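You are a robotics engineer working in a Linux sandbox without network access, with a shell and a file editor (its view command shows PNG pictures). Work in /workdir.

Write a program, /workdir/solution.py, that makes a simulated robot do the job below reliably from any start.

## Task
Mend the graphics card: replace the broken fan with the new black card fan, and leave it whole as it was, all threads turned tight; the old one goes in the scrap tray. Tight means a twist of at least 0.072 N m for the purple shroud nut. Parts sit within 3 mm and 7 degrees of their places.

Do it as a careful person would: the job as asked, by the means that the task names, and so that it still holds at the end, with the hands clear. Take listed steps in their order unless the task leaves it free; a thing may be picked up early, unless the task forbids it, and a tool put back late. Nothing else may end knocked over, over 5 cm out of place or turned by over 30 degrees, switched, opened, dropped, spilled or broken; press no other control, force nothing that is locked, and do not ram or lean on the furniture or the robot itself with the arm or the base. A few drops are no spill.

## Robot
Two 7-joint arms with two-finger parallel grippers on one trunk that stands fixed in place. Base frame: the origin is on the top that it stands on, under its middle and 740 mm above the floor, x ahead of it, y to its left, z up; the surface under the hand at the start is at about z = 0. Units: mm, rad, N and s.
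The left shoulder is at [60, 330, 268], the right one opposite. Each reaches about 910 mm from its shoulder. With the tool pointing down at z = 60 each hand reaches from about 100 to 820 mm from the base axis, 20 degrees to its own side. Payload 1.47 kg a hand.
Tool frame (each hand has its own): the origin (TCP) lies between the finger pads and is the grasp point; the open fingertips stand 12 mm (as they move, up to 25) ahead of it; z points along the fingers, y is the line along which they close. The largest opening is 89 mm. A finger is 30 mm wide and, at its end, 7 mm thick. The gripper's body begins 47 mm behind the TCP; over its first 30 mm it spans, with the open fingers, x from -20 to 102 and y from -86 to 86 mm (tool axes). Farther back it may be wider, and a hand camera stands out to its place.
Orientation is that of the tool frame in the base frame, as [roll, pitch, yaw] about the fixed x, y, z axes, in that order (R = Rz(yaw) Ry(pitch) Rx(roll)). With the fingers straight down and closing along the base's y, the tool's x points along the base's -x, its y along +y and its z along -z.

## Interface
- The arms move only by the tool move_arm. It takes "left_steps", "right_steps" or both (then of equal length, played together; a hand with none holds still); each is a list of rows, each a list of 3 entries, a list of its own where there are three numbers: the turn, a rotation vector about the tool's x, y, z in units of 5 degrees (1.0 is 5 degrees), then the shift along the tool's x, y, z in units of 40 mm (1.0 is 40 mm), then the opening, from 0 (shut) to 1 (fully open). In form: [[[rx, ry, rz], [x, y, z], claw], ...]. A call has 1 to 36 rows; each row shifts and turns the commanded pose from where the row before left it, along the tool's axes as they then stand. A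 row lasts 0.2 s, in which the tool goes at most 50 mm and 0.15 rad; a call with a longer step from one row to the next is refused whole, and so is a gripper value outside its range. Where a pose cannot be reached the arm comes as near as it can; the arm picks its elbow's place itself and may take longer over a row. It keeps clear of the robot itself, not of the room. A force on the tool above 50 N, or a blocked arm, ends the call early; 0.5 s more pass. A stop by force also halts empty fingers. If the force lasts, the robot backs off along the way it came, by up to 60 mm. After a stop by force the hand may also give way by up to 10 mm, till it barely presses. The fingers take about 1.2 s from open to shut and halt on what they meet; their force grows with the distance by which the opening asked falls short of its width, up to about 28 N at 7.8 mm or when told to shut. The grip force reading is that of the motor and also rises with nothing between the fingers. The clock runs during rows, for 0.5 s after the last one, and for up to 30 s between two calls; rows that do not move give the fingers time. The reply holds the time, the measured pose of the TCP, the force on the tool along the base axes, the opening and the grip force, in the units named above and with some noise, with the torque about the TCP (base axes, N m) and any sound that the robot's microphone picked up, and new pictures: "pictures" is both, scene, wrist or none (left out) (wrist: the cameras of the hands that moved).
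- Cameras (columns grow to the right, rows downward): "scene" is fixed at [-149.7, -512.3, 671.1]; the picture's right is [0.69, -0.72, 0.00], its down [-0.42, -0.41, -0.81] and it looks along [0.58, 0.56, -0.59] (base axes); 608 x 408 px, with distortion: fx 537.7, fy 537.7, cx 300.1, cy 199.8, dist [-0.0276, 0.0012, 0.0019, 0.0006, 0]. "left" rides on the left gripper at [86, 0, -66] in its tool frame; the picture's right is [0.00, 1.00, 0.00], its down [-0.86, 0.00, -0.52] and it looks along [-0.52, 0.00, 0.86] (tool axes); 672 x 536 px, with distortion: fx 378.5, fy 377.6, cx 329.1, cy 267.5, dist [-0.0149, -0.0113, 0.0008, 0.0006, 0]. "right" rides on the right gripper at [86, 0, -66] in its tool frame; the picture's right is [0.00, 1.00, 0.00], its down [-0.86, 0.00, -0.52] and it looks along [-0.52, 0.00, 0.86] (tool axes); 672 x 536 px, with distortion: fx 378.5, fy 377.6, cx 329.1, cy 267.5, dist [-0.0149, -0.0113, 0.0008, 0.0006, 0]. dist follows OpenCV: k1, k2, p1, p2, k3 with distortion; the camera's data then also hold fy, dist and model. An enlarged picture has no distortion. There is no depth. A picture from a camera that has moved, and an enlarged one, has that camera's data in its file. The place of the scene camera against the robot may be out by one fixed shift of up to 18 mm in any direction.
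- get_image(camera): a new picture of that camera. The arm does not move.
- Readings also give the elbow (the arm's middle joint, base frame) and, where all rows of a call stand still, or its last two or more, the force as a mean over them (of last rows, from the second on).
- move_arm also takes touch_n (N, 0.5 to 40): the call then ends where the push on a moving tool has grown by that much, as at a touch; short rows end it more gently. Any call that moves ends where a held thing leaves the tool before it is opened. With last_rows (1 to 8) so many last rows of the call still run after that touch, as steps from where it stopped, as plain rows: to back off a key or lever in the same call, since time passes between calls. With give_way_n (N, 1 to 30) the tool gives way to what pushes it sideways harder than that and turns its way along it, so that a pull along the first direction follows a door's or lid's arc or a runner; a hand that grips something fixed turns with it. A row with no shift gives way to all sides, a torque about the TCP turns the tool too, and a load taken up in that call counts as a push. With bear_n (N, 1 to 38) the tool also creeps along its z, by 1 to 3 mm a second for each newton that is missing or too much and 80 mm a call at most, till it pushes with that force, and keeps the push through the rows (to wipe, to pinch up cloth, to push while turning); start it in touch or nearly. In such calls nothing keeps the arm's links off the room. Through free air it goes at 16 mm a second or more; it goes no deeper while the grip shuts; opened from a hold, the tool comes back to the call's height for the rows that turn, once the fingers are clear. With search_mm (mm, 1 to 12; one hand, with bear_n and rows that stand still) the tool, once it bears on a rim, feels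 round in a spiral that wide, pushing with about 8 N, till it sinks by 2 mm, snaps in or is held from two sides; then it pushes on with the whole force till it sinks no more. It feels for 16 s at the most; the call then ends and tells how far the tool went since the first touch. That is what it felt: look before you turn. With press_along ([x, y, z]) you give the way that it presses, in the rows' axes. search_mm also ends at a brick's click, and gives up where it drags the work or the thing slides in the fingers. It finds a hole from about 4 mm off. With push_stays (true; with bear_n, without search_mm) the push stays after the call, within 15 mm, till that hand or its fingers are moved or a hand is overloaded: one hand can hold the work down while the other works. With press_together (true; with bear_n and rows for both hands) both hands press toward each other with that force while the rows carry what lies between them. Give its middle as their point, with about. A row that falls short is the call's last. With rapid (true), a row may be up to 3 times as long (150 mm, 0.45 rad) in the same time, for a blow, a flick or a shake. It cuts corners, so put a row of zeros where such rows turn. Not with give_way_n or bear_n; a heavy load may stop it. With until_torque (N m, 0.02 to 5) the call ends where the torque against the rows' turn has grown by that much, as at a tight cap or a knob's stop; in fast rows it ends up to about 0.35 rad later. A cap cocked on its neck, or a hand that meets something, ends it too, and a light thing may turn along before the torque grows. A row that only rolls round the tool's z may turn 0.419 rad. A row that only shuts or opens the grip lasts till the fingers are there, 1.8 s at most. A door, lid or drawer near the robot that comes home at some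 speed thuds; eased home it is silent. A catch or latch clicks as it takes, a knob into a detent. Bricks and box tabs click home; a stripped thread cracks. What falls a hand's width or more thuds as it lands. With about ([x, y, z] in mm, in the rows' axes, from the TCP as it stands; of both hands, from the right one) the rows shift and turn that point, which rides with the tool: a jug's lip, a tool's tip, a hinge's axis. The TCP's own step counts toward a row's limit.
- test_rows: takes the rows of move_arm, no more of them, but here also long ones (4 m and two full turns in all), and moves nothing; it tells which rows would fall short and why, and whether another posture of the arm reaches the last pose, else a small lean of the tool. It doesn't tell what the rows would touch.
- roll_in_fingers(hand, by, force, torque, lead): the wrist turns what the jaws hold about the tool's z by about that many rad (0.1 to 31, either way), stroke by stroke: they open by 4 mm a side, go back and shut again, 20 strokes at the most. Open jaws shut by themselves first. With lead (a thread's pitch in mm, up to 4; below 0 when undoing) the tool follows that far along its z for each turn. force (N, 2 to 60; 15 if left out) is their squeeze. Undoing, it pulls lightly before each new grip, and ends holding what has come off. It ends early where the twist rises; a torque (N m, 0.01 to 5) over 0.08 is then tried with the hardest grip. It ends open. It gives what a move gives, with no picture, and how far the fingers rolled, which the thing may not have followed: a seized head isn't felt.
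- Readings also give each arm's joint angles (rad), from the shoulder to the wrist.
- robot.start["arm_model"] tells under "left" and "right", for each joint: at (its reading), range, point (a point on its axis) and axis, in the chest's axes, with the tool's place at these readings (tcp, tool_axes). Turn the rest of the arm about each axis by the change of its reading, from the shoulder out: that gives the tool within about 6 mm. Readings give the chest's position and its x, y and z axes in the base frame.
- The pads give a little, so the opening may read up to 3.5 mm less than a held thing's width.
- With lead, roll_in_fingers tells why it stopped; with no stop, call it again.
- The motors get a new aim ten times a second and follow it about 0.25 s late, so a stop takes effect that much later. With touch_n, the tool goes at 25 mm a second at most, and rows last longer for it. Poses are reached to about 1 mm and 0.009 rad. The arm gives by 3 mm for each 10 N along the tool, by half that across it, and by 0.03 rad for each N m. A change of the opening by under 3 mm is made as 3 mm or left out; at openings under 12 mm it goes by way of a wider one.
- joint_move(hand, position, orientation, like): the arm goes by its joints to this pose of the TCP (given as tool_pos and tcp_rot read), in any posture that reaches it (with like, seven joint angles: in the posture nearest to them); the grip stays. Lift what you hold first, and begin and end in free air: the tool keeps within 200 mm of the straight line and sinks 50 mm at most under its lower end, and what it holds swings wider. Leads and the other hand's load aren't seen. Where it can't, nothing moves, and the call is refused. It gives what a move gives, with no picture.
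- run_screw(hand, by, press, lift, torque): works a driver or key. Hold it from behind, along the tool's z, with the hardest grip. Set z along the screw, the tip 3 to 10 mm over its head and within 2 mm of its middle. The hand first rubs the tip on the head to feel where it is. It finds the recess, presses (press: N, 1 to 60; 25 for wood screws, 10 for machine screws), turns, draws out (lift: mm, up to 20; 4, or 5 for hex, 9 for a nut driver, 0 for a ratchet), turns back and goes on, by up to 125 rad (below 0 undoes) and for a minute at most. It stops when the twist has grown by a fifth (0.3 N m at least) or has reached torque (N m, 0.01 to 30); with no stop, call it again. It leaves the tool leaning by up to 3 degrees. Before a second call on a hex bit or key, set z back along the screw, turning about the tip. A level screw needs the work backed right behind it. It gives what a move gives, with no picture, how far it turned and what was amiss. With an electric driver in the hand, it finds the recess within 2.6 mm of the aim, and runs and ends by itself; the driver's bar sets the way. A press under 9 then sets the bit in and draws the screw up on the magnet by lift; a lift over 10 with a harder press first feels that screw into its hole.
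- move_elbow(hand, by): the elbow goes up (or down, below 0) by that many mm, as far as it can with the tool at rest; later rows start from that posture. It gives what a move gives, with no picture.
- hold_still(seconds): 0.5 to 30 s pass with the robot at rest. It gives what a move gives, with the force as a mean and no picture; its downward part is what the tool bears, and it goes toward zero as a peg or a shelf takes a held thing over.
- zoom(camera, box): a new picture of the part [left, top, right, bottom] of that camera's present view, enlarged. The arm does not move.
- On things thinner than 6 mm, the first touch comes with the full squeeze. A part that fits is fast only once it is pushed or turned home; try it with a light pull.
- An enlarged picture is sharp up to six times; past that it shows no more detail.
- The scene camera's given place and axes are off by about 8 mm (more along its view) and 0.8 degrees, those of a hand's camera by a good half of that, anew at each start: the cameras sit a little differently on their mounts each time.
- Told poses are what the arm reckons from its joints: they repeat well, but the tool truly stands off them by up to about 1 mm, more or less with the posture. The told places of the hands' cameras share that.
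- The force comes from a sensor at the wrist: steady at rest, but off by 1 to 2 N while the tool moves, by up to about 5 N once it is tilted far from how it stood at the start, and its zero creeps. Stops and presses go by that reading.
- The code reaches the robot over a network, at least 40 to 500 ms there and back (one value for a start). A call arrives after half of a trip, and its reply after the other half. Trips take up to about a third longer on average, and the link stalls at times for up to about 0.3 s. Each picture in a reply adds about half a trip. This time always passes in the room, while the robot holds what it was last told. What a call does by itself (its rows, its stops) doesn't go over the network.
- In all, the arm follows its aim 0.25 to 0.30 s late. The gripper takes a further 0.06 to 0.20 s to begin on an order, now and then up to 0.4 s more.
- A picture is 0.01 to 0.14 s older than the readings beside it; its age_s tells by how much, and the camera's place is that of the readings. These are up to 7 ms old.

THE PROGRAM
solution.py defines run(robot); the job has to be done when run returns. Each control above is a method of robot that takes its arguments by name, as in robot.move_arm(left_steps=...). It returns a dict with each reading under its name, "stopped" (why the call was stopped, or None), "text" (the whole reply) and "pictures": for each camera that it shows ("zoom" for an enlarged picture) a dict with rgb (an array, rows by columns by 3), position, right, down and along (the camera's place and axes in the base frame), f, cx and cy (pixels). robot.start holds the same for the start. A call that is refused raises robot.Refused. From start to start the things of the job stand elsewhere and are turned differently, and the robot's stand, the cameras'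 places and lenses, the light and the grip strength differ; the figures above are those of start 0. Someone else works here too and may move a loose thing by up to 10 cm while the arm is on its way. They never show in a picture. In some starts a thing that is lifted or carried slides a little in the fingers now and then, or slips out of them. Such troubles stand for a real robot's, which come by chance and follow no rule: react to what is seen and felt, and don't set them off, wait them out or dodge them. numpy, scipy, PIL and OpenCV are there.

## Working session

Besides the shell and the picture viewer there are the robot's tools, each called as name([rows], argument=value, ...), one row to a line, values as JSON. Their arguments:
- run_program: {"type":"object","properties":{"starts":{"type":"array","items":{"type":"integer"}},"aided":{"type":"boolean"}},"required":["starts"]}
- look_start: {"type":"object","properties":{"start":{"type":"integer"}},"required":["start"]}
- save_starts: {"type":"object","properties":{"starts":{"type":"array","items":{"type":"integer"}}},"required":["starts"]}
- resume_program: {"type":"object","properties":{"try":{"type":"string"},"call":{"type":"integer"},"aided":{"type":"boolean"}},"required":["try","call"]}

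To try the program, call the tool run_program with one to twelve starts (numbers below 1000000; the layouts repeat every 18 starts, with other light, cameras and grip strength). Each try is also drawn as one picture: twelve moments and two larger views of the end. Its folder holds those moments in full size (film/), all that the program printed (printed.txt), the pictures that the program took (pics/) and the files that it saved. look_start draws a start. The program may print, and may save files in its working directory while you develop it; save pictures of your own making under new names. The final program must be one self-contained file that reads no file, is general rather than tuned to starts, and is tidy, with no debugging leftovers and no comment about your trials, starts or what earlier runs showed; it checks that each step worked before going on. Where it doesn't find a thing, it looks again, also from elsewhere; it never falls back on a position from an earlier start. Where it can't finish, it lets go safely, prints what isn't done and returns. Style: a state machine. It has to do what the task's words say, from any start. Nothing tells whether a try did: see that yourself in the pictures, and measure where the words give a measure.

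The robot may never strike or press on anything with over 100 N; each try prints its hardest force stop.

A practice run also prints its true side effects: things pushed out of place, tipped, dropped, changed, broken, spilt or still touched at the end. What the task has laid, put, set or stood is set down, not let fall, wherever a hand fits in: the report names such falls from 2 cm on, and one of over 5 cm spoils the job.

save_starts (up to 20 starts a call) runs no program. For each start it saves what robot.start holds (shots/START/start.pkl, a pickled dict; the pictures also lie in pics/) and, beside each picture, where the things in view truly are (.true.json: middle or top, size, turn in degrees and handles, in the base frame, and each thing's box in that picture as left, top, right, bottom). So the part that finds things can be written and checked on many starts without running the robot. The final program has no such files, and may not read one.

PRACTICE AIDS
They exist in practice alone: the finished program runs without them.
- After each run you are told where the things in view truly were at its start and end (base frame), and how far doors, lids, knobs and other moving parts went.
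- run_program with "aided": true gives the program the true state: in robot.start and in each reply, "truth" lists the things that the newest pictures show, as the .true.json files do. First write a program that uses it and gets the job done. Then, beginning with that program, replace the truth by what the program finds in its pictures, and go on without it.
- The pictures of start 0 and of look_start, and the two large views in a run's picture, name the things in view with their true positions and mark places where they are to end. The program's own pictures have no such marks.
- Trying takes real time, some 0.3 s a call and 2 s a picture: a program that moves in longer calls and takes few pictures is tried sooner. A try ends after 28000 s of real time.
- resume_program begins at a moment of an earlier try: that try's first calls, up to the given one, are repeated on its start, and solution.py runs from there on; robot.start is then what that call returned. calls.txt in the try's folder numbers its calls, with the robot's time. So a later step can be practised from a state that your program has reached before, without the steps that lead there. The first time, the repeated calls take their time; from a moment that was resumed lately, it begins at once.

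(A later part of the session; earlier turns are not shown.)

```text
right go [ 280. -100.  200.] {} -> [ 279.7 -100.3  199.4] [0.002 0.003 0.003] F [-0.4, -0.1, -0.3] [0.02, -0.05, 0.01] op 88.8 0.1 None t 15.4
right go [ 280. -100.  150.] {} -> [ 279.9 -100.3  150. ] [-0.002  0.001  0.003] F [0.09, 0.24, -0.28] [0.01, -0.04, 0.0] op 88.8 0.1 None t 16.9
right go [ 280. -100.  110.] {} -> [ 279.3 -100.6  110.1] [-0.002  0.001  0.003] F [0.2, 0.47, -0.21] [-0.03, -0.01, 0.0] op 88.8 0.1 None t 19.8
right go [ 280. -100.  150.] {} -> [279.3 -99.8 149.9] [-0.006  0.    -0.002] F [-0.08, -0.15, -0.15] [0.0, 0.0, 0.0] op 88.8 0.1 None t 22.3
right go [ 280. -100.  150.] {} -> [279.3 -99.8 149.6] [-0.002  0.002 -0.002] F [0.14, 0.15, -0.15] [-0.04, 0.0, 0.01] op 88.8 0.1 None t 25.7
right go [ 280. -100.  150.] {} -> [279.9 -99.9 149.9] [0.002 0.002 0.001] F [-0.07, -0.05, -0.34] [0.0, 0.0, 0.01] op 88.8 0.0 None t 28.4
right go [ 280. -100.  150.] {} -> [ 279.6 -100.4  149.9] [ 0.002 -0.002 -0.003] F [0.01, 0.03, 0.08] [-0.01, 0.0, 0.0] op 88.8 0.0 None t 32.2
right go [ 320. -100.  130.] {} -> [ 319.7 -100.3  130. ] [0.003 0.007 0.001] F [-0.32, 0.45, -0.47] [-0.04, 0.0, 0.04] op 88.8 0.1 None t 38.2
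right go [ 280. -100.  200.] {} -> [279.6 -99.6 200.9] [ 0.001 -0.002  0.   ] F [-0.2, 0.0, -0.2] [0.01, -0.03, 0.01] op 88.8 0.0 None t 40.2

start 15: the program ran to its end; ended at 34 s after 44 calls; force stops 0; side effects: none; picture: runs/012_start15/film.png
truly, at the start (base frame, mm): black card fan middle [230.0, -14.0, 36.0], turned -90.0 degrees; black card fan middle [30.0, -158.0, 6.0], turned -29.0 degrees; white fan shroud middle [230.0, -50.0, 45.0], turned -90.0 degrees; purple shroud nut middle [209.0, 26.0, 52.0], turned -90.0 degrees; purple shroud nut middle [251.0, 26.0, 52.0], turned -90.0 degrees; purple shroud nut middle [209.0, -126.0, 52.0], turned -90.0 degrees; purple shroud nut middle [251.0, -126.0, 52.0], turned -90.0 degrees; broken fan middle [230.0, -86.0, 36.0], turned -90.0 degrees; scrap tray top [215.0, 180.0, 4.0], turned -90.0 degrees; graphics card leaflet middle [444.0, -185.0, 133.0], turned -82.0 degrees; twin fan card middle [230.0, -50.0, 34.0], turned -90.0 degrees; scrap tray middle [215.0, 180.0, 12.0], turned -90.0 degrees; blue controller card middle [290.0, 413.0, 36.0], turned -90.0 degrees
truly, at the end (base frame, mm): black card fan middle [230.0, -14.0, 36.0], turned -90.0 degrees; black card fan middle [30.0, -158.0, 6.0], turned -29.0 degrees; white fan shroud middle [230.0, -50.0, 45.0], turned -90.0 degrees; purple shroud nut middle [209.0, 26.0, 52.0], turned -90.0 degrees; purple shroud nut middle [251.0, 26.0, 52.0], turned -90.0 degrees; purple shroud nut middle [209.0, -126.0, 52.0], turned -90.0 degrees; purple shroud nut middle [251.0, -126.0, 52.0], turned -90.0 degrees; broken fan middle [230.0, -86.0, 36.0], turned -90.0 degrees; scrap tray top [215.0, 180.0, 4.0], turned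 -90.0 degrees; twin fan card middle [230.0, -50.0, 34.0], turned -90.0 degrees; graphics card leaflet middle [444.0, -185.0, 133.0], turned -82.0 degrees; scrap tray middle [215.0, 180.0, 12.0], turned -90.0 degrees; blue controller card middle [290.0, 413.0, 36.0], turned -90.0 degrees
4] [0.0, 0.01, 0.0] op 88.7 0.1 None t 10.3
card [230. -50.  34.] fan {'name': 'black card fan', 'centre': [30.0, -158.0, 6.0], 'size': [50.0, 50.0, 12.0], 'yaw': -29.0, 'tilt': 0, 'foot_top_z': [0.0, 12.0]}
right -29 right hand would fall short: row 3 (row 3: the arm would meet the robot's body; short by 7.0 mm and 0.0 rad; another posture of the arm reaches the last pose)
right 61 right hand would fall short: row 3 (row 3: the arm would meet the robot's body; short by 7.0 mm and 0.0 rad; another posture of the arm reaches the last pose)
right 151 right hand would fall short: row 1, 2, 3 (row 1: joint 1, 7 at its end (1 is at the shoulder); short by 2.0 mm and 0.471 rad; another posture of the arm reaches the last pose)
right -119 right hand would fall short: row 3 (row 3: the arm would meet the robot's body; short by 7.0 mm and 0.0 rad; no clear posture reaches the last pose from here; it does with the tool turned by [0.122, 0.227, 0.0] rad about the base axes)
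left -29 every row is in reach
left 61 every row is in reach
left 151 every row is in reach
left -119 left hand would fall short: row 1, 2, 3 (row 1: the arm would meet the robot's body; short by 0.0 mm and 0.698 rad; another posture of the arm reaches the last pose)
right go [230. -50. 200.] {} -> [230.1 -50.4 199.6] [ 0.001  0.002 -0.002] F [0.2, 0.2, 0.1] [-0.03, 0.03, 0.0] op 88.7 0.1 None t 12.9
right go [230. -50. 150.] {} -> [229.9 -50.6 149.5] [ 0.001  0.002 -0.002] F [0.47, 0.14, -0.35] [0.01, 0.04, -0.01] op 88.7 0.1 None t 14.3
right go [230. -50. 110.] {} -> [229.9 -50.3 110.1] [ 0.001  0.002 -0.002] F [0.55, 0.37, -0.6] [-0.01, 0.03, -0.01] op 88.7 0.0 None t 16.4
right go [230. -50. 150.] {} -> [229.9 -50.2 149.9] [-0.002  0.004 -0.004] F [0.29, -0.06, -0.18] [-0.01, 0.05, -0.01] op 88.7 0.1 None t 18.6
right go [230. -50. 150.] {} -> [230.1 -50.1 150.1] [0.002 0.001 0.002] F [0.2, 0.04, -0.24] [0.0, 0.05, 0.0] op 88.7 0.0 None t 21.8
right go [230. -50. 150.] {} -> [230.3 -50.2 149.9] [ 0.004  0.002 -0.001] F [0.19, -0.08, -0.14] [0.01, 0.03, 0.0] op 88.7 0.1 None t 24.2
right go [230. -50. 150.] {} -> [229.8 -50.  149.7] [-0.001  0.    -0.005] F [0.13, 0.04, -0.16] [-0.01, 0.02, 0.0] op 88.7 0.0 None t 27.2
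right go [270. -50. 130.] {} -> [270.2 -50.2 129.8] [ 0.004 -0.    -0.001] F [0.02, 0.11, -0.41] [-0.04, 0.04, 0.0] op 88.7 0.1 None t 32.5
right go [230. -50. 200.] {} -> [230.  -51.1 199.6] [ 0.001 -0.005 -0.002] F [0.2, 0.2, -0.2] [-0.04, 0.04, -0.01] op 88.7 0.1 None t 34.1

start 16: the program ran to its end; ended at 45 s after 44 calls; force stops 0; side effects: none; picture: runs/012_start16/film.png
truly, at the start (base frame, mm): black card fan middle [280.0, -64.0, 36.0], turned -90.0 degrees; black card fan middle [118.0, -153.0, 6.0], turned 72.0 degrees; white fan shroud middle [280.0, -100.0, 45.0], turned -90.0 degrees; purple shroud nut middle [259.0, -24.0, 52.0], turned -90.0 degrees; purple shroud nut middle [301.0, -24.0, 52.0], turned -90.0 degrees; purple shroud nut middle [259.0, -176.0, 52.0], turned -90.0 degrees; purple shroud nut middle [301.0, -176.0, 52.0], turned -90.0 degrees; broken fan middle [280.0, -136.0, 36.0], turned -90.0 degrees; scrap tray top [265.0, 130.0, 4.0], turned -90.0 degrees; graphics card leaflet middle [490.0, 16.0, 133.0], turned -93.0 degrees; twin fan card middle [280.0, -100.0, 34.0], turned -90.0 degrees; scrap tray middle [265.0, 130.0, 12.0], turned -90.0 degrees; blue controller card middle [340.0, 363.0, 36.0], turned -90.0 degrees
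truly, at the end (base frame, mm): black card fan middle [280.0, -64.0, 36.0], turned -90.0 degrees; black card fan middle [118.0, -153.0, 6.0], turned 72.0 degrees; white fan shroud middle [280.0, -100.0, 45.0], turned -90.0 degrees; purple shroud nut middle [259.0, -24.0, 52.0], turned -90.0 degrees; purple shroud nut middle [301.0, -24.0, 52.0], turned -90.0 degrees; purple shroud nut middle [259.0, -176.0, 52.0], turned -90.0 degrees; purple shroud nut middle [301.0, -176.0, 52.0], turned -90.0 degrees; broken fan middle [280.0, -136.0, 36.0], turned -90.0 degrees; scrap tray top [265.0, 130.0, 4.0], turned -90.0 degrees; twin fan card middle [280.0, -100.0, 34.0], turned -90.0 degrees; graphics card leaflet middle [490.0, 16.0, 133.0], turned -93.0 degrees; scrap tray middle [265.0, 130.0, 12.0], turned -90.0 degrees; blue controller card middle [340.0, 363.0, 36.0], turned -90.0 degrees; white air filter middle [315.0, 460.0, 35.0], turned -90.0 degrees; white air filter middle [365.0, 460.0, 35.0], turned -90.0 degrees; black cage fan middle [240.0, 415.0, 22.0], turned -90.0 degrees
2] F [0.2, 0.1, 0.1] [-0.02, 0.02, 0.0] op 88.8 0.1 None t 5.0
right go [289.7 -50.  349.1] {} -> [289.9 -49.4 349.1] [ 0.006 -0.002 -0.001] F [-0.18, 0.63, 0.08] [0.01, -0.01, -0.01] op 88.8 0.2 None t 7.4
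right go [ 289.7 -250.   349.1] {} -> [ 289.1 -250.1  348.8] [ 0.004 -0.002 -0.001] F [0.05, -0.64, 0.07] [-0.01, 0.0, 0.0] op 88.8 0.1 None t 10.2
right go [ 290. -150.  330.] {} -> [ 289.6 -149.9  330. ] [0.004 0.005 0.002] F [0.0, 0.2, -0.1] [-0.03, -0.01, 0.01] op 88.8 0.1 None t 12.3
card [ 280. -100.   34.] fan {'name': 'black card fan', 'centre': [118.0, -153.0, 6.0], 'size': [50.0, 50.0, 12.0], 'yaw': 72.0, 'tilt': 0, 'foot_top_z': [0.0, 12.0]}
right 72 every row is in reach
right 162 right hand would fall short: row 1, 2, 3 (row 1: joint 1, 7 at its end (1 is at the shoulder); short by 2.0 mm and 0.646 rad; another posture of the arm reaches the last pose)
right -108 every row is in reach
right -18 every row is in reach
left 72 every row is in reach
left 162 every row is in reach
left -108 left hand would fall short: row 1, 2, 3 (row 1: the arm would meet the robot's body; short by 0.0 mm and 0.506 rad; another posture of the arm reaches the last pose)
left -18 every row is in reach
right go [ 280. -100.  200.] {} -> [ 279.6 -100.2  199.4] [0.002 0.004 0.004] F [0.1, 0.2, -0.1] [-0.03, 0.01, -0.01] op 88.8 0.0 None t 16.5
right go [ 280. -100.  150.] {} -> [279.9 -99.7 149.7] [-0.002  0.002  0.002] F [0.25, 0.39, -0.34] [-0.02, 0.01, 0.01] op 88.8 0.0 None t 18.1
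right go [ 280. -100.  110.] {} -> [ 279.4 -100.6  109.9] [-0.002  0.002  0.002] F [0.2, 0.27, -0.46] [0.0, -0.02, 0.0] op 88.8 0.1 None t 21.9
right go [ 280. -100.  150.] {} -> [ 279.9 -100.   150.1] [-0.002  0.005 -0.001] F [0.07, -0.07, 0.01] [-0.02, 0.01, 0.0] op 88.8 0.1 None t 24.6
right go [ 280. -100.  150.] {} -> [280.1 -99.7 150.1] [ 0.002  0.003 -0.   ] F [0.06, 0.08, -0.12] [0.0, 0.02, 0.0] op 88.8 0.1 None t 28.2
right go [ 280. -100.  150.] {} -> [279.9 -99.9 149.9] [0.002 0.002 0.003] F [-0.08, 0.17, -0.05] [-0.02, -0.02, 0.0] op 88.8 0.1 None t 31.1
right go [ 280. -100.  150.] {} -> [280.1 -99.8 149.9] [ 0.002  0.002 -0.001] F [0.0, 0.07, -0.07] [-0.02, 0.01, 0.0] op 88.8 0.0 None t 35.8
right go [ 320. -100.  130.] {} -> [ 319.7 -100.3  130.1] [ 0.002 -0.002  0.003] F [-0.02, -0.12, 0.0] [0.0, 0.0, 0.0] op 88.8 0.0 None t 42.7
right go [ 280. -100.  200.] {} -> [ 279.8 -100.5  199.8] [ 0.002 -0.001  0.004] F [0.0, 0.0, -0.2] [0.01, 0.01, 0.0] op 88.8 0.0 None t 44.9

start 17: the program ran to its end; ended at 51 s after 44 calls; force stops 0; side effects: none; picture: runs/012_start17/film.png
truly, at the start (base frame, mm): black card fan middle [280.0, -14.0, 36.0], turned -90.0 degrees; black card fan middle [263.0, -242.0, 6.0], turned -29.0 degrees; white fan shroud middle [280.0, -50.0, 45.0], turned -90.0 degrees; purple shroud nut middle [259.0, 26.0, 52.0], turned -90.0 degrees; purple shroud nut middle [301.0, 26.0, 52.0], turned -90.0 degrees; purple shroud nut middle [259.0, -126.0, 52.0], turned -90.0 degrees; purple shroud nut middle [301.0, -126.0, 52.0], turned -90.0 degrees; broken fan middle [280.0, -86.0, 36.0], turned -90.0 degrees; scrap tray top [265.0, 180.0, 4.0], turned -90.0 degrees; graphics card leaflet middle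 [500.0, -163.0, 133.0], turned -94.0 degrees; scrap tray middle [265.0, 180.0, 12.0], turned -90.0 degrees; twin fan card middle [280.0, -50.0, 34.0], turned -90.0 degrees; blue controller card middle [340.0, 413.0, 36.0], turned -90.0 degrees; yellow backup module middle [230.0, 395.0, 20.0], turned -90.0 degrees
truly, at the end (base frame, mm): black card fan middle [280.0, -14.0, 36.0], turned -90.0 degrees; black card fan middle [263.0, -242.0, 6.0], turned -29.0 degrees; white fan shroud middle [280.0, -50.0, 45.0], turned -90.0 degrees; purple shroud nut middle [259.0, 26.0, 52.0], turned -90.0 degrees; purple shroud nut middle [301.0, 26.0, 52.0], turned -90.0 degrees; purple shroud nut middle [259.0, -126.0, 52.0], turned -90.0 degrees; purple shroud nut middle [301.0, -126.0, 52.0], turned -90.0 degrees; broken fan middle [280.0, -86.0, 36.0], turned -90.0 degrees; scrap tray top [265.0, 180.0, 4.0], turned -90.0 degrees; twin fan card middle [280.0, -50.0, 34.0], turned -90.0 degrees; graphics card leaflet middle [500.0, -163.0, 133.0], turned -94.0 degrees; scrap tray middle [265.0, 180.0, 12.0], turned -90.0 degrees; blue controller card middle [340.0, 413.0, 36.0], turned -90.0 degrees; white air filter middle [315.0, 510.0, 35.0], turned -90.0 degrees; white air filter middle [365.0, 510.0, 35.0], turned -90.0 degrees; black cage fan middle [240.0, 465.0, 22.0], turned -90.0 degrees
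 0.0] op 88.8 0.1 None t 13.6
card [280. -50.  34.] fan {'name': 'black card fan', 'centre': [263.0, -242.0, 6.0], 'size': [50.0, 50.0, 12.0], 'yaw': -29.0, 'tilt': 0, 'foot_top_z': [0.0, 12.0]}
right -29 every row is in reach
right 61 every row is in reach
right 151 right hand would fall short: row 1, 2, 3 (row 1: joint 1, 7 at its end (1 is at the shoulder); short by 2.0 mm and 0.471 rad; another posture of the arm reaches the last pose)
right -119 every row is in reach
left -29 left hand would fall short: row 2, 3 (row 2: the arm would meet the other arm; short by 190.0 mm and 0.0 rad; another posture of the arm reaches the last pose)
left 61 left hand would fall short: row 2, 3 (row 2: the arm would meet the other arm; short by 190.0 mm and 0.0 rad; no clear posture reaches the last pose from here; it does with the tool turned by [-0.244, -0.07, 0.0] rad about the base axes)
left 151 left hand would fall short: row 2, 3 (row 2: the arm would meet the other arm; short by 190.0 mm and 0.0 rad; another posture of the arm reaches the last pose)
left -119 left hand would fall short: row 1, 2, 3 (row 1: the arm would meet the robot's body; short by 0.0 mm and 0.698 rad; another posture of the arm reaches the last pose)
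right go [280. -50. 200.] {} -> [280.1 -50.4 199.1] [0.008 0.    0.001] F [-0.5, 0.0, 0.3] [0.01, -0.07, 0.01] op 88.8 0.1 None t 18.7
right go [280. -50. 150.] {} -> [279.7 -50.4 150.1] [ 0.002 -0.002 -0.   ] F [-0.19, 0.62, -0.49] [-0.07, -0.03, 0.0] op 88.8 0.2 None t 20.4
right go [280. -50. 110.] {} -> [279.9 -50.  110. ] [ 0.004 -0.002 -0.   ] F [-0.01, 0.76, -0.48] [-0.03, -0.04, 0.0] op 88.8 0.0 None t 25.2
right go [280. -50. 150.] {} -> [280.2 -50.1 150. ] [-0.004 -0.002 -0.002] F [-0.11, 0.41, 0.08] [-0.07, 0.01, 0.0] op 88.8 0.0 None t 28.1
right go [280. -50. 150.] {} -> [280.  -50.2 150. ] [-0.002 -0.002  0.002] F [-0.15, 0.39, -0.1] [-0.04, -0.04, 0.01] op 88.8 0.2 None t 32.0
right go [280. -50. 150.] {} -> [279.8 -50.1 150. ] [-0.    -0.002 -0.001] F [-0.01, 0.43, -0.18] [-0.06, 0.0, 0.0] op 88.8 0.1 None t 35.1
right go [280. -50. 150.] {} -> [280.1 -49.6 149.9] [-0.001 -0.002 -0.003] F [-0.3, 0.44, 0.1] [-0.03, -0.02, 0.01] op 88.8 0.0 None t 40.6
right go [320. -50. 130.] {} -> [319.6 -50.  130.1] [-0.004 -0.     0.001] F [-0.22, 0.5, -0.02] [-0.04, -0.04, 0.02] op 88.8 0.0 None t 48.2
right go [280. -50. 200.] {} -> [279.8 -50.  201. ] [-0.002 -0.005 -0.002] F [-0.3, 0.3, 0.1] [-0.06, -0.05, -0.01] op 88.8 0.0 None t 50.5

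start 4: the program ran to its end; ended at 34 s after 44 calls; force stops 0; side effects: none; picture: runs/012_start4/film.png
truly, at the start (base frame, mm): black card fan middle [280.0, -64.0, 36.0], turned -90.0 degrees; black card fan middle [347.0, -311.0, 6.0], turned 37.0 degrees; white fan shroud middle [280.0, -100.0, 45.0], turned -90.0 degrees; purple shroud nut middle [259.0, -24.0, 52.0], turned -90.0 degrees; purple shroud nut middle [301.0, -24.0, 52.0], turned -90.0 degrees; purple shroud nut middle [259.0, -176.0, 52.0], turned -90.0 degrees; purple shroud nut middle [301.0, -176.0, 52.0], turned -90.0 degrees; broken fan middle [280.0, -136.0, 36.0], turned -90.0 degrees; scrap tray top [265.0, 130.0, 4.0], turned -90.0 degrees; graphics card leaflet middle [563.0, -144.0, 133.0], turned -85.0 degrees; twin fan card middle [280.0, -100.0, 34.0], turned -90.0 degrees; scrap tray middle [265.0, 130.0, 12.0], turned -90.0 degrees; blue controller card middle [340.0, 363.0, 36.0], turned -90.0 degrees; yellow backup module middle [230.0, 345.0, 20.0], turned -90.0 degrees
truly, at the end (base frame, mm): black card fan middle [280.0, -64.0, 36.0], turned -90.0 degrees; black card fan middle [347.0, -311.0, 6.0], turned 37.0 degrees; white fan shroud middle [280.0, -100.0, 45.0], turned -90.0 degrees; purple shroud nut middle [259.0, -24.0, 52.0], turned -90.0 degrees; purple shroud nut middle [301.0, -24.0, 52.0], turned -90.0 degrees; purple shroud nut middle [259.0, -176.0, 52.0], turned -90.0 degrees; purple shroud nut middle [301.0, -176.0, 52.0], turned -90.0 degrees; broken fan middle [280.0, -136.0, 36.0], turned -90.0 degrees; scrap tray top [265.0, 130.0, 4.0], turned -90.0 degrees; twin fan card middle [280.0, -100.0, 34.0], turned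 -90.0 degrees; scrap tray middle [265.0, 130.0, 12.0], turned -90.0 degrees; graphics card leaflet middle [563.0, -144.0, 133.0], turned -85.0 degrees; blue controller card middle [340.0, 363.0, 36.0], turned -90.0 degrees; white air filter middle [315.0, 460.0, 35.0], turned -90.0 degrees; white air filter middle [365.0, 460.0, 35.0], turned -90.0 degrees; black cage fan middle [240.0, 415.0, 22.0], turned -90.0 degrees
0.5] [-0.002  0.002 -0.002] F [-0.1, -0.2, 0.0] [0.03, -0.01, 0.0] op 88.8 0.1 None t 11.3
card [ 280. -100.   34.] fan {'name': 'black card fan', 'centre': [347.0, -311.0, 6.0], 'size': [50.0, 50.0, 12.0], 'yaw': 37.0, 'tilt': 0, 'foot_top_z': [0.0, 12.0]}
right 37 every row is in reach
right 127 right hand would fall short: row 2, 3 (row 2: the arm would meet the robot's body; short by 193.0 mm and 0.035 rad; another posture of the arm reaches the last pose)
right -143 every row is in reach
right -53 every row is in reach
left 37 left hand would fall short: row 2, 3 (row 2: the arm would meet the other arm; short by 249.0 mm and 0.0 rad; another posture of the arm reaches the last pose)
left 127 left hand would fall short: row 2, 3 (row 2: the arm would meet the other arm; short by 247.0 mm and 0.0 rad; another posture of the arm reaches the last pose)
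left -143 left hand would fall short: row 1, 2, 3 (row 1: the arm would meet the robot's body; short by 0.0 mm and 1.117 rad; another posture of the arm reaches the last pose)
left -53 left hand would fall short: row 2, 3 (row 2: the arm would meet the other arm; short by 249.0 mm and 0.0 rad; another posture of the arm reaches the last pose)
right go [ 280. -100.  200.] {} -> [ 280.1 -100.3  200.4] [ 0.004 -0.002  0.001] F [0.2, -0.2, 0.2] [0.02, 0.03, 0.0] op 88.8 0.0 None t 13.4
right go [ 280. -100.  150.] {} -> [ 280.2 -100.1  149.9] [ 0.002 -0.002  0.001] F [0.18, 0.2, -0.3] [0.02, 0.0, -0.01] op 88.8 0.0 None t 14.9
right go [ 280. -100.  110.] {} -> [ 280.7 -100.3  110. ] [ 0.002 -0.002  0.001] F [0.33, 0.28, -0.5] [0.02, 0.0, -0.01] op 88.8 0.0 None t 16.8
right go [ 280. -100.  150.] {} -> [ 280.1 -100.7  149.8] [-0.002 -0.007  0.003] F [-0.14, -0.11, 0.17] [0.02, -0.02, 0.0] op 88.8 0.1 None t 18.9
right go [ 280. -100.  150.] {} -> [ 280.7 -100.4  149.9] [0.003 0.    0.003] F [0.0, -0.14, 0.18] [0.02, 0.01, -0.01] op 88.8 0.0 None t 22.1
right go [ 280. -100.  150.] {} -> [280.2 -99.9 149.9] [0.002 0.    0.001] F [0.1, -0.17, -0.01] [0.03, 0.02, 0.0] op 88.8 0.0 None t 24.5
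right go [ 280. -100.  150.] {} -> [ 280.1 -100.2  149.9] [0.003 0.002 0.001] F [0.0, 0.02, -0.09] [-0.03, 0.0, 0.0] op 88.8 0.0 None t 27.4
right go [ 320. -100.  130.] {} -> [320.2 -99.9 130.6] [-0.     0.002  0.003] F [-0.04, 0.2, 0.12] [-0.02, -0.04, -0.01] op 88.8 0.1 None t 32.6
right go [ 280. -100.  200.] {} -> [ 281.  -100.1  200.3] [-0.002 -0.002  0.002] F [0.3, 0.0, 0.0] [0.0, 0.03, -0.01] op 88.8 0.1 None t 34.1
```

```bash
cd /workdir; for d in $(ls -d runs/*|tail -12); do echo == $d $(stat -c %y $d/printed.txt); grep -v " go " $d/printed.txt | cut -c1-250; grep " go " $d/printed.txt | grep -v "None t" | cut -c1-300; done
```

```text
== runs/012_start1 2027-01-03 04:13:29.630759270 +0000
card [230. -50.  34.] fan {'name': 'black card fan', 'centre': [178.0, -225.0, 6.0], 'size': [50.0, 50.0, 12.0], 'yaw': 173.0, 'tilt': 0, 'foot_top_z': [0.0, 12.0]}
right 173 right hand would fall short: row 1, 2, 3 (row 1: joint 1, 7 at its end (1 is at the shoulder); short by 1.0 mm and 0.838 rad; another posture of the arm reaches the last pose)
right -97 right hand would fall short: row 3 (row 3: joint 2, 4 at its end (1 is at the shoulder); short by 44.0 mm and 0.0 rad; another posture of the arm reaches the last pose)
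right -7 right hand would fall short: row 3 (row 3: joint 2, 4 at its end (1 is at the shoulder); short by 44.0 mm and 0.0 rad; another posture of the arm reaches the last pose)
right 83 right hand would fall short: row 3 (row 3: joint 2, 4 at its end (1 is at the shoulder); short by 44.0 mm and 0.0 rad; another posture of the arm reaches the last pose)
left 173 left hand would fall short: row 2, 3 (row 2: the arm would meet the other arm; short by 137.0 mm and 0.0 rad; another posture of the arm reaches the last pose)
left -97 left hand would fall short: row 1, 2, 3 (row 1: the arm would meet the robot's body; short by 0.0 mm and 0.314 rad; another posture of the arm reaches the last pose)
left -7 left hand would fall short: row 2, 3 (row 2: the arm would meet the other arm; short by 137.0 mm and 0.0 rad; another posture of the arm reaches the last pose)
left 83 left hand would fall short: row 2, 3 (row 2: the arm would meet the other arm; short by 137.0 mm and 0.0 rad; another posture of the arm reaches the last pose)
== runs/012_start12 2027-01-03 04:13:47.346759918 +0000
card [ 280. -100.   34.] fan {'name': 'black card fan', 'centre': [102.0, -165.0, 6.0], 'size': [50.0, 50.0, 12.0], 'yaw': -58.0, 'tilt': 0, 'foot_top_z': [0.0, 12.0]}
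right -58 right hand would fall short: row 3 (row 3: joint 2, 4 at its end (1 is at the shoulder); short by 12.0 mm and 0.0 rad; another posture of the arm reaches the last pose)
right 32 right hand would fall short: row 3 (row 3: joint 2, 4 at its end (1 is at the shoulder); short by 12.0 mm and 0.0 rad; another posture of the arm reaches the last pose)
right 122 right hand would fall short: row 3 (row 3: joint 2, 4, 7 at its end (1 is at the shoulder); short by 40.0 mm and 0.0 rad; another posture of the arm reaches the last pose)
right -148 right hand would fall short: row 3 (row 3: joint 2, 4 at its end (1 is at the shoulder); short by 12.0 mm and 0.0 rad; no clear posture reaches the last pose from here; it does with the tool turned by [0.227, 0.14, 0.0] rad about the base 
left -58 every row is in reach
left 32 every row is in reach
left 122 every row is in reach
left -148 left hand would fall short: row 1, 2, 3 (row 1: the arm would meet the robot's body; short by 0.0 mm and 1.204 rad; another posture of the arm reaches the last pose)
== runs/012_start15 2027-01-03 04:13:31.158759326 +0000
card [230. -50.  34.] fan {'name': 'black card fan', 'centre': [30.0, -158.0, 6.0], 'size': [50.0, 50.0, 12.0], 'yaw': -29.0, 'tilt': 0, 'foot_top_z': [0.0, 12.0]}
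right -29 right hand would fall short: row 3 (row 3: the arm would meet the robot's body; short by 7.0 mm and 0.0 rad; another posture of the arm reaches the last pose)
right 61 right hand would fall short: row 3 (row 3: the arm would meet the robot's body; short by 7.0 mm and 0.0 rad; another posture of the arm reaches the last pose)
right 151 right hand would fall short: row 1, 2, 3 (row 1: joint 1, 7 at its end (1 is at the shoulder); short by 2.0 mm and 0.471 rad; another posture of the arm reaches the last pose)
right -119 right hand would fall short: row 3 (row 3: the arm would meet the robot's body; short by 7.0 mm and 0.0 rad; no clear posture reaches the last pose from here; it does with the tool turned by [0.122, 0.227, 0.0] rad about the base axes)
left -29 every row is in reach
left 61 every row is in reach
left 151 every row is in reach
left -119 left hand would fall short: row 1, 2, 3 (row 1: the arm would meet the robot's body; short by 0.0 mm and 0.698 rad; another posture of the arm reaches the last pose)
== runs/012_start16 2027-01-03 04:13:23.210759036 +0000
card [ 280. -100.   34.] fan {'name': 'black card fan', 'centre': [118.0, -153.0, 6.0], 'size': [50.0, 50.0, 12.0], 'yaw': 72.0, 'tilt': 0, 'foot_top_z': [0.0, 12.0]}
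right 72 every row is in reach
right 162 right hand would fall short: row 1, 2, 3 (row 1: joint 1, 7 at its end (1 is at the shoulder); short by 2.0 mm and 0.646 rad; another posture of the arm reaches the last pose)
right -108 every row is in reach
right -18 every row is in reach
left 72 every row is in reach
left 162 every row is in reach
left -108 left hand would fall short: row 1, 2, 3 (row 1: the arm would meet the robot's body; short by 0.0 mm and 0.506 rad; another posture of the arm reaches the last pose)
left -18 every row is in reach
== runs/012_start17 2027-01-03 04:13:26.202759145 +0000
card [280. -50.  34.] fan {'name': 'black card fan', 'centre': [263.0, -242.0, 6.0], 'size': [50.0, 50.0, 12.0], 'yaw': -29.0, 'tilt': 0, 'foot_top_z': [0.0, 12.0]}
right -29 every row is in reach
right 61 every row is in reach
right 151 right hand would fall short: row 1, 2, 3 (row 1: joint 1, 7 at its end (1 is at the shoulder); short by 2.0 mm and 0.471 rad; another posture of the arm reaches the last pose)
right -119 every row is in reach
left -29 left hand would fall short: row 2, 3 (row 2: the arm would meet the other arm; short by 190.0 mm and 0.0 rad; another posture of the arm reaches the last pose)
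left 61 left hand would fall short: row 2, 3 (row 2: the arm would meet the other arm; short by 190.0 mm and 0.0 rad; no clear posture reaches the last pose from here; it does with the tool turned by [-0.244, -0.07, 0.0] rad about the base axes)
left 151 left hand would fall short: row 2, 3 (row 2: the arm would meet the other arm; short by 190.0 mm and 0.0 rad; another posture of the arm reaches the last pose)
left -119 left hand would fall short: row 1, 2, 3 (row 1: the arm would meet the robot's body; short by 0.0 mm and 0.698 rad; another posture of the arm reaches the last pose)
== runs/012_start3 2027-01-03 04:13:37.378759554 +0000
card [180. -50.  34.] fan {'name': 'black card fan', 'centre': [293.0, 58.0, 6.0], 'size': [50.0, 50.0, 12.0], 'yaw': -49.0, 'tilt': 0, 'foot_top_z': [0.0, 12.0]}
right -49 every row is in reach
right 41 every row is in reach
right 131 right hand would fall short: row 1, 2, 3 (row 1: joint 1, 7 at its end (1 is at the shoulder); short by 1.0 mm and 0.122 rad; another posture of the arm reaches the last pose)
right -139 every row is in reach
left -49 every row is in reach
left 41 every row is in reach
left 131 every row is in reach
left -139 left hand would fall short: row 1, 2, 3 (row 1: the arm would meet the robot's body; short by 0.0 mm and 1.047 rad; another posture of the arm reaches the last pose)
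== runs/012_start4 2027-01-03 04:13:15.250758745 +0000
card [ 280. -100.   34.] fan {'name': 'black card fan', 'centre': [347.0, -311.0, 6.0], 'size': [50.0, 50.0, 12.0], 'yaw': 37.0, 'tilt': 0, 'foot_top_z': [0.0, 12.0]}
right 37 every row is in reach
right 127 right hand would fall short: row 2, 3 (row 2: the arm would meet the robot's body; short by 193.0 mm and 0.035 rad; another posture of the arm reaches the last pose)
right -143 every row is in reach
right -53 every row is in reach
left 37 left hand would fall short: row 2, 3 (row 2: the arm would meet the other arm; short by 249.0 mm and 0.0 rad; another posture of the arm reaches the last pose)
left 127 left hand would fall short: row 2, 3 (row 2: the arm would meet the other arm; short by 247.0 mm and 0.0 rad; another posture of the arm reaches the last pose)
left -143 left hand would fall short: row 1, 2, 3 (row 1: the arm would meet the robot's body; short by 0.0 mm and 1.117 rad; another posture of the arm reaches the last pose)
left -53 left hand would fall short: row 2, 3 (row 2: the arm would meet the other arm; short by 249.0 mm and 0.0 rad; another posture of the arm reaches the last pose)
== runs/012_start5 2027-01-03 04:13:43.982759795 +0000
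card [ 230. -100.   34.] fan {'name': 'black card fan', 'centre': [178.0, -392.0, 6.0], 'size': [50.0, 50.0, 12.0], 'yaw': -167.0, 'tilt': 0, 'foot_top_z': [0.0, 12.0]}
right -167 right hand would fall short: row 3 (row 3: joint 2, 4 at its end (1 is at the shoulder); short by 81.0 mm and 0.0 rad; another posture of the arm reaches the last pose)
right -77 right hand would fall short: row 2, 3 (row 2: the arm would meet the robot's body; short by 62.0 mm and 0.0 rad; another posture of the arm reaches the last pose)
right 13 right hand would fall short: row 2, 3 (row 2: the arm would meet the robot's body; short by 101.0 mm and 0.0 rad; another posture of the arm reaches the last pose)
right 103 right hand would fall short: row 2, 3 (row 2: joint 2, 7 at its end (1 is at the shoulder); short by 103.0 mm and 0.0 rad; another posture of the arm reaches the last pose)
left -167 left hand would fall short: row 1, 2, 3 (row 1: the arm would meet the robot's body; short by 0.0 mm and 1.553 rad; no clear posture reaches the last pose from here; it does with the tool turned by [-0.436, 0.279, 0.0] rad about the base ax
left -77 left hand would fall short: row 2, 3 (row 2: the arm would meet the other arm; short by 297.0 mm and 0.0 rad; no clear posture reaches the last pose from here)
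left 13 left hand would fall short: row 2, 3 (row 2: the arm would meet the other arm; short by 295.0 mm and 0.0 rad; no clear posture reaches the last pose from here)
left 103 left hand would fall short: row 2, 3 (row 2: the arm would meet the other arm; short by 295.0 mm and 0.0 rad; no clear posture reaches the last pose from here)
== runs/012_start6 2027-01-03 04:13:07.502507841 +0000
card [180. -50.  34.] fan {'name': 'black card fan', 'centre': [162.0, -242.0, 6.0], 'size': [50.0, 50.0, 12.0], 'yaw': 41.0, 'tilt': 0, 'foot_top_z': [0.0, 12.0]}
right 41 right hand would fall short: row 2, 3 (row 2: the arm would meet the robot's body; short by 110.0 mm and 0.0 rad; no clear posture reaches the last pose from here; it does with the tool turned by [-0.349, 0.401, 0.0] rad about the base axes)
right 131 right hand would fall short: row 2, 3 (row 2: the arm would meet the robot's body; short by 120.0 mm and 0.0 rad; no clear posture reaches the last pose from here; it does with the tool turned by [-0.349, 0.401, 0.0] rad about the base axes
right -139 right hand would fall short: row 1, 2, 3 (row 1: the arm would meet the robot's body; short by 0.0 mm and 1.798 rad; another posture of the arm reaches the last pose)
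right -49 right hand would fall short: row 1, 2, 3 (row 1: the arm would meet the robot's body; short by 0.0 mm and 0.227 rad; no clear posture reaches the last pose from here; it does with the tool turned by [-0.349, 0.401, 0.0] rad about the base a
left 41 left hand would fall short: row 2, 3 (row 2: the arm would meet the other arm; short by 400.0 mm and 0.0 rad; no clear posture reaches the last pose from here)
left 131 left hand would fall short: row 2, 3 (row 2: the arm would meet the other arm; short by 389.0 mm and 0.0 rad; no clear posture reaches the last pose from here)
left -139 left hand would fall short: row 1, 2, 3 (row 1: the arm would meet the robot's body; short by 0.0 mm and 1.047 rad; no clear posture reaches the last pose from here; it does with the tool turned by [-0.349, 0.401, 0.0] rad about the base ax
left -49 left hand would fall short: row 2, 3 (row 2: the arm would meet the other arm; short by 387.0 mm and 0.0 rad; no clear posture reaches the last pose from here)
== runs/012_start7 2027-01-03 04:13:44.594759817 +0000
card [280. -50.  34.] fan {'name': 'black card fan', 'centre': [139.0, -147.0, 6.0], 'size': [50.0, 50.0, 12.0], 'yaw': 42.0, 'tilt': 0, 'foot_top_z': [0.0, 12.0]}
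right 42 every row is in reach
right 132 right hand would fall short: row 1, 3 (row 1: joint 1, 7 at its end (1 is at the shoulder); short by 1.0 mm and 0.14 rad; another posture of the arm reaches the last pose)
right -138 every row is in reach
right -48 every row is in reach
left 42 left hand would fall short: row 2, 3 (row 2: the arm would meet the other arm; short by 37.0 mm and 0.0 rad; another posture of the arm reaches the last pose)
left 132 left hand would fall short: row 2, 3 (row 2: the arm would meet the other arm; short by 37.0 mm and 0.0 rad; another posture of the arm reaches the last pose)
left -138 left hand would fall short: row 1, 2, 3 (row 1: the arm would meet the robot's body; short by 0.0 mm and 1.03 rad; another posture of the arm reaches the last pose)
left -48 left hand would fall short: row 2, 3 (row 2: the arm would meet the other arm; short by 37.0 mm and 0.0 rad; another posture of the arm reaches the last pose)
== runs/012_start8 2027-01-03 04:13:36.638759527 +0000
card [280. -50.  34.] fan {'name': 'black card fan', 'centre': [186.0, -227.0, 6.0], 'size': [50.0, 50.0, 12.0], 'yaw': 136.0, 'tilt': 0, 'foot_top_z': [0.0, 12.0]}
right 136 right hand would fall short: row 1, 2, 3 (row 1: joint 1, 7 at its end (1 is at the shoulder); short by 1.0 mm and 0.192 rad; no clear posture reaches the last pose from here; it does with the tool turned by [-0.262, 0.0, 0.0] rad about the
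right -134 right hand would fall short: row 3 (row 3: joint 2, 4 at its end (1 is at the shoulder); short by 34.0 mm and 0.0 rad; another posture of the arm reaches the last pose)
right -44 right hand would fall short: row 3 (row 3: joint 2, 4 at its end (1 is at the shoulder); short by 34.0 mm and 0.0 rad; no clear posture reaches the last pose from here; it does with the tool turned by [-0.192, 0.175, 0.0] rad about the base
right 46 right hand would fall short: row 2, 3 (row 2: the arm would meet the robot's body; short by 21.0 mm and 0.0 rad; no clear posture reaches the last pose from here; it does with the tool turned by [-0.262, 0.0, 0.0] rad about the base axes)
left 136 left hand would fall short: row 2, 3 (row 2: the arm would meet the other arm; short by 138.0 mm and 0.0 rad; no clear posture reaches the last pose from here; it does with the tool turned by [-0.262, 0.0, 0.0] rad about the base axes)
left -134 left hand would fall short: row 1, 2, 3 (row 1: the arm would meet the robot's body; short by 0.0 mm and 0.96 rad; another posture of the arm reaches the last pose)
left -44 left hand would fall short: row 2, 3 (row 2: the arm would meet the other arm; short by 137.0 mm and 0.0 rad; no clear posture reaches the last pose from here; it does with the tool turned by [-0.192, 0.175, 0.0] rad about the base axes)
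left 46 left hand would fall short: row 2, 3 (row 2: the arm would meet the other arm; short by 138.0 mm and 0.0 rad; no clear posture reaches the last pose from here; it does with the tool turned by [-0.262, 0.0, 0.0] rad about the base axes)
== runs/012_start9 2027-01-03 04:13:41.342759698 +0000
card [ 280. -150.   34.] fan {'name': 'black card fan', 'centre': [273.0, -372.0, 6.0], 'size': [50.0, 50.0, 12.0], 'yaw': 116.0, 'tilt': 0, 'foot_top_z': [0.0, 12.0]}
right 116 right hand would fall short: row 2, 3 (row 2: joint 2, 7 at its end (1 is at the shoulder); short by 135.0 mm and 0.0 rad; another posture of the arm reaches the last pose)
right -154 every row is in reach
right -64 every row is in reach
right 26 every row is in reach
left 116 left hand would fall short: row 2, 3 (row 2: the arm would meet the other arm; short by 321.0 mm and 0.0 rad; no clear posture reaches the last pose from here; it does with the tool turned by [-0.227, -0.122, 0.0] rad about the base axes)
left -154 left hand would fall short: row 1, 2, 3 (row 1: the arm would meet the robot's body; short by 0.0 mm and 1.292 rad; no clear posture reaches the last pose from here; it does with the tool turned by [-0.227, -0.122, 0.0] rad about the base a
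left -64 left hand would fall short: row 2, 3 (row 2: the arm would meet the other arm; short by 321.0 mm and 0.0 rad; no clear posture reaches the last pose from here; it does with the tool turned by [-0.227, -0.122, 0.0] rad about the base axes)
left 26 left hand would fall short: row 2, 3 (row 2: the arm would meet the other arm; short by 321.0 mm and 0.0 rad; no clear posture reaches the last pose from here; it does with the tool turned by [-0.227, -0.122, 0.0] rad about the base axes)
```

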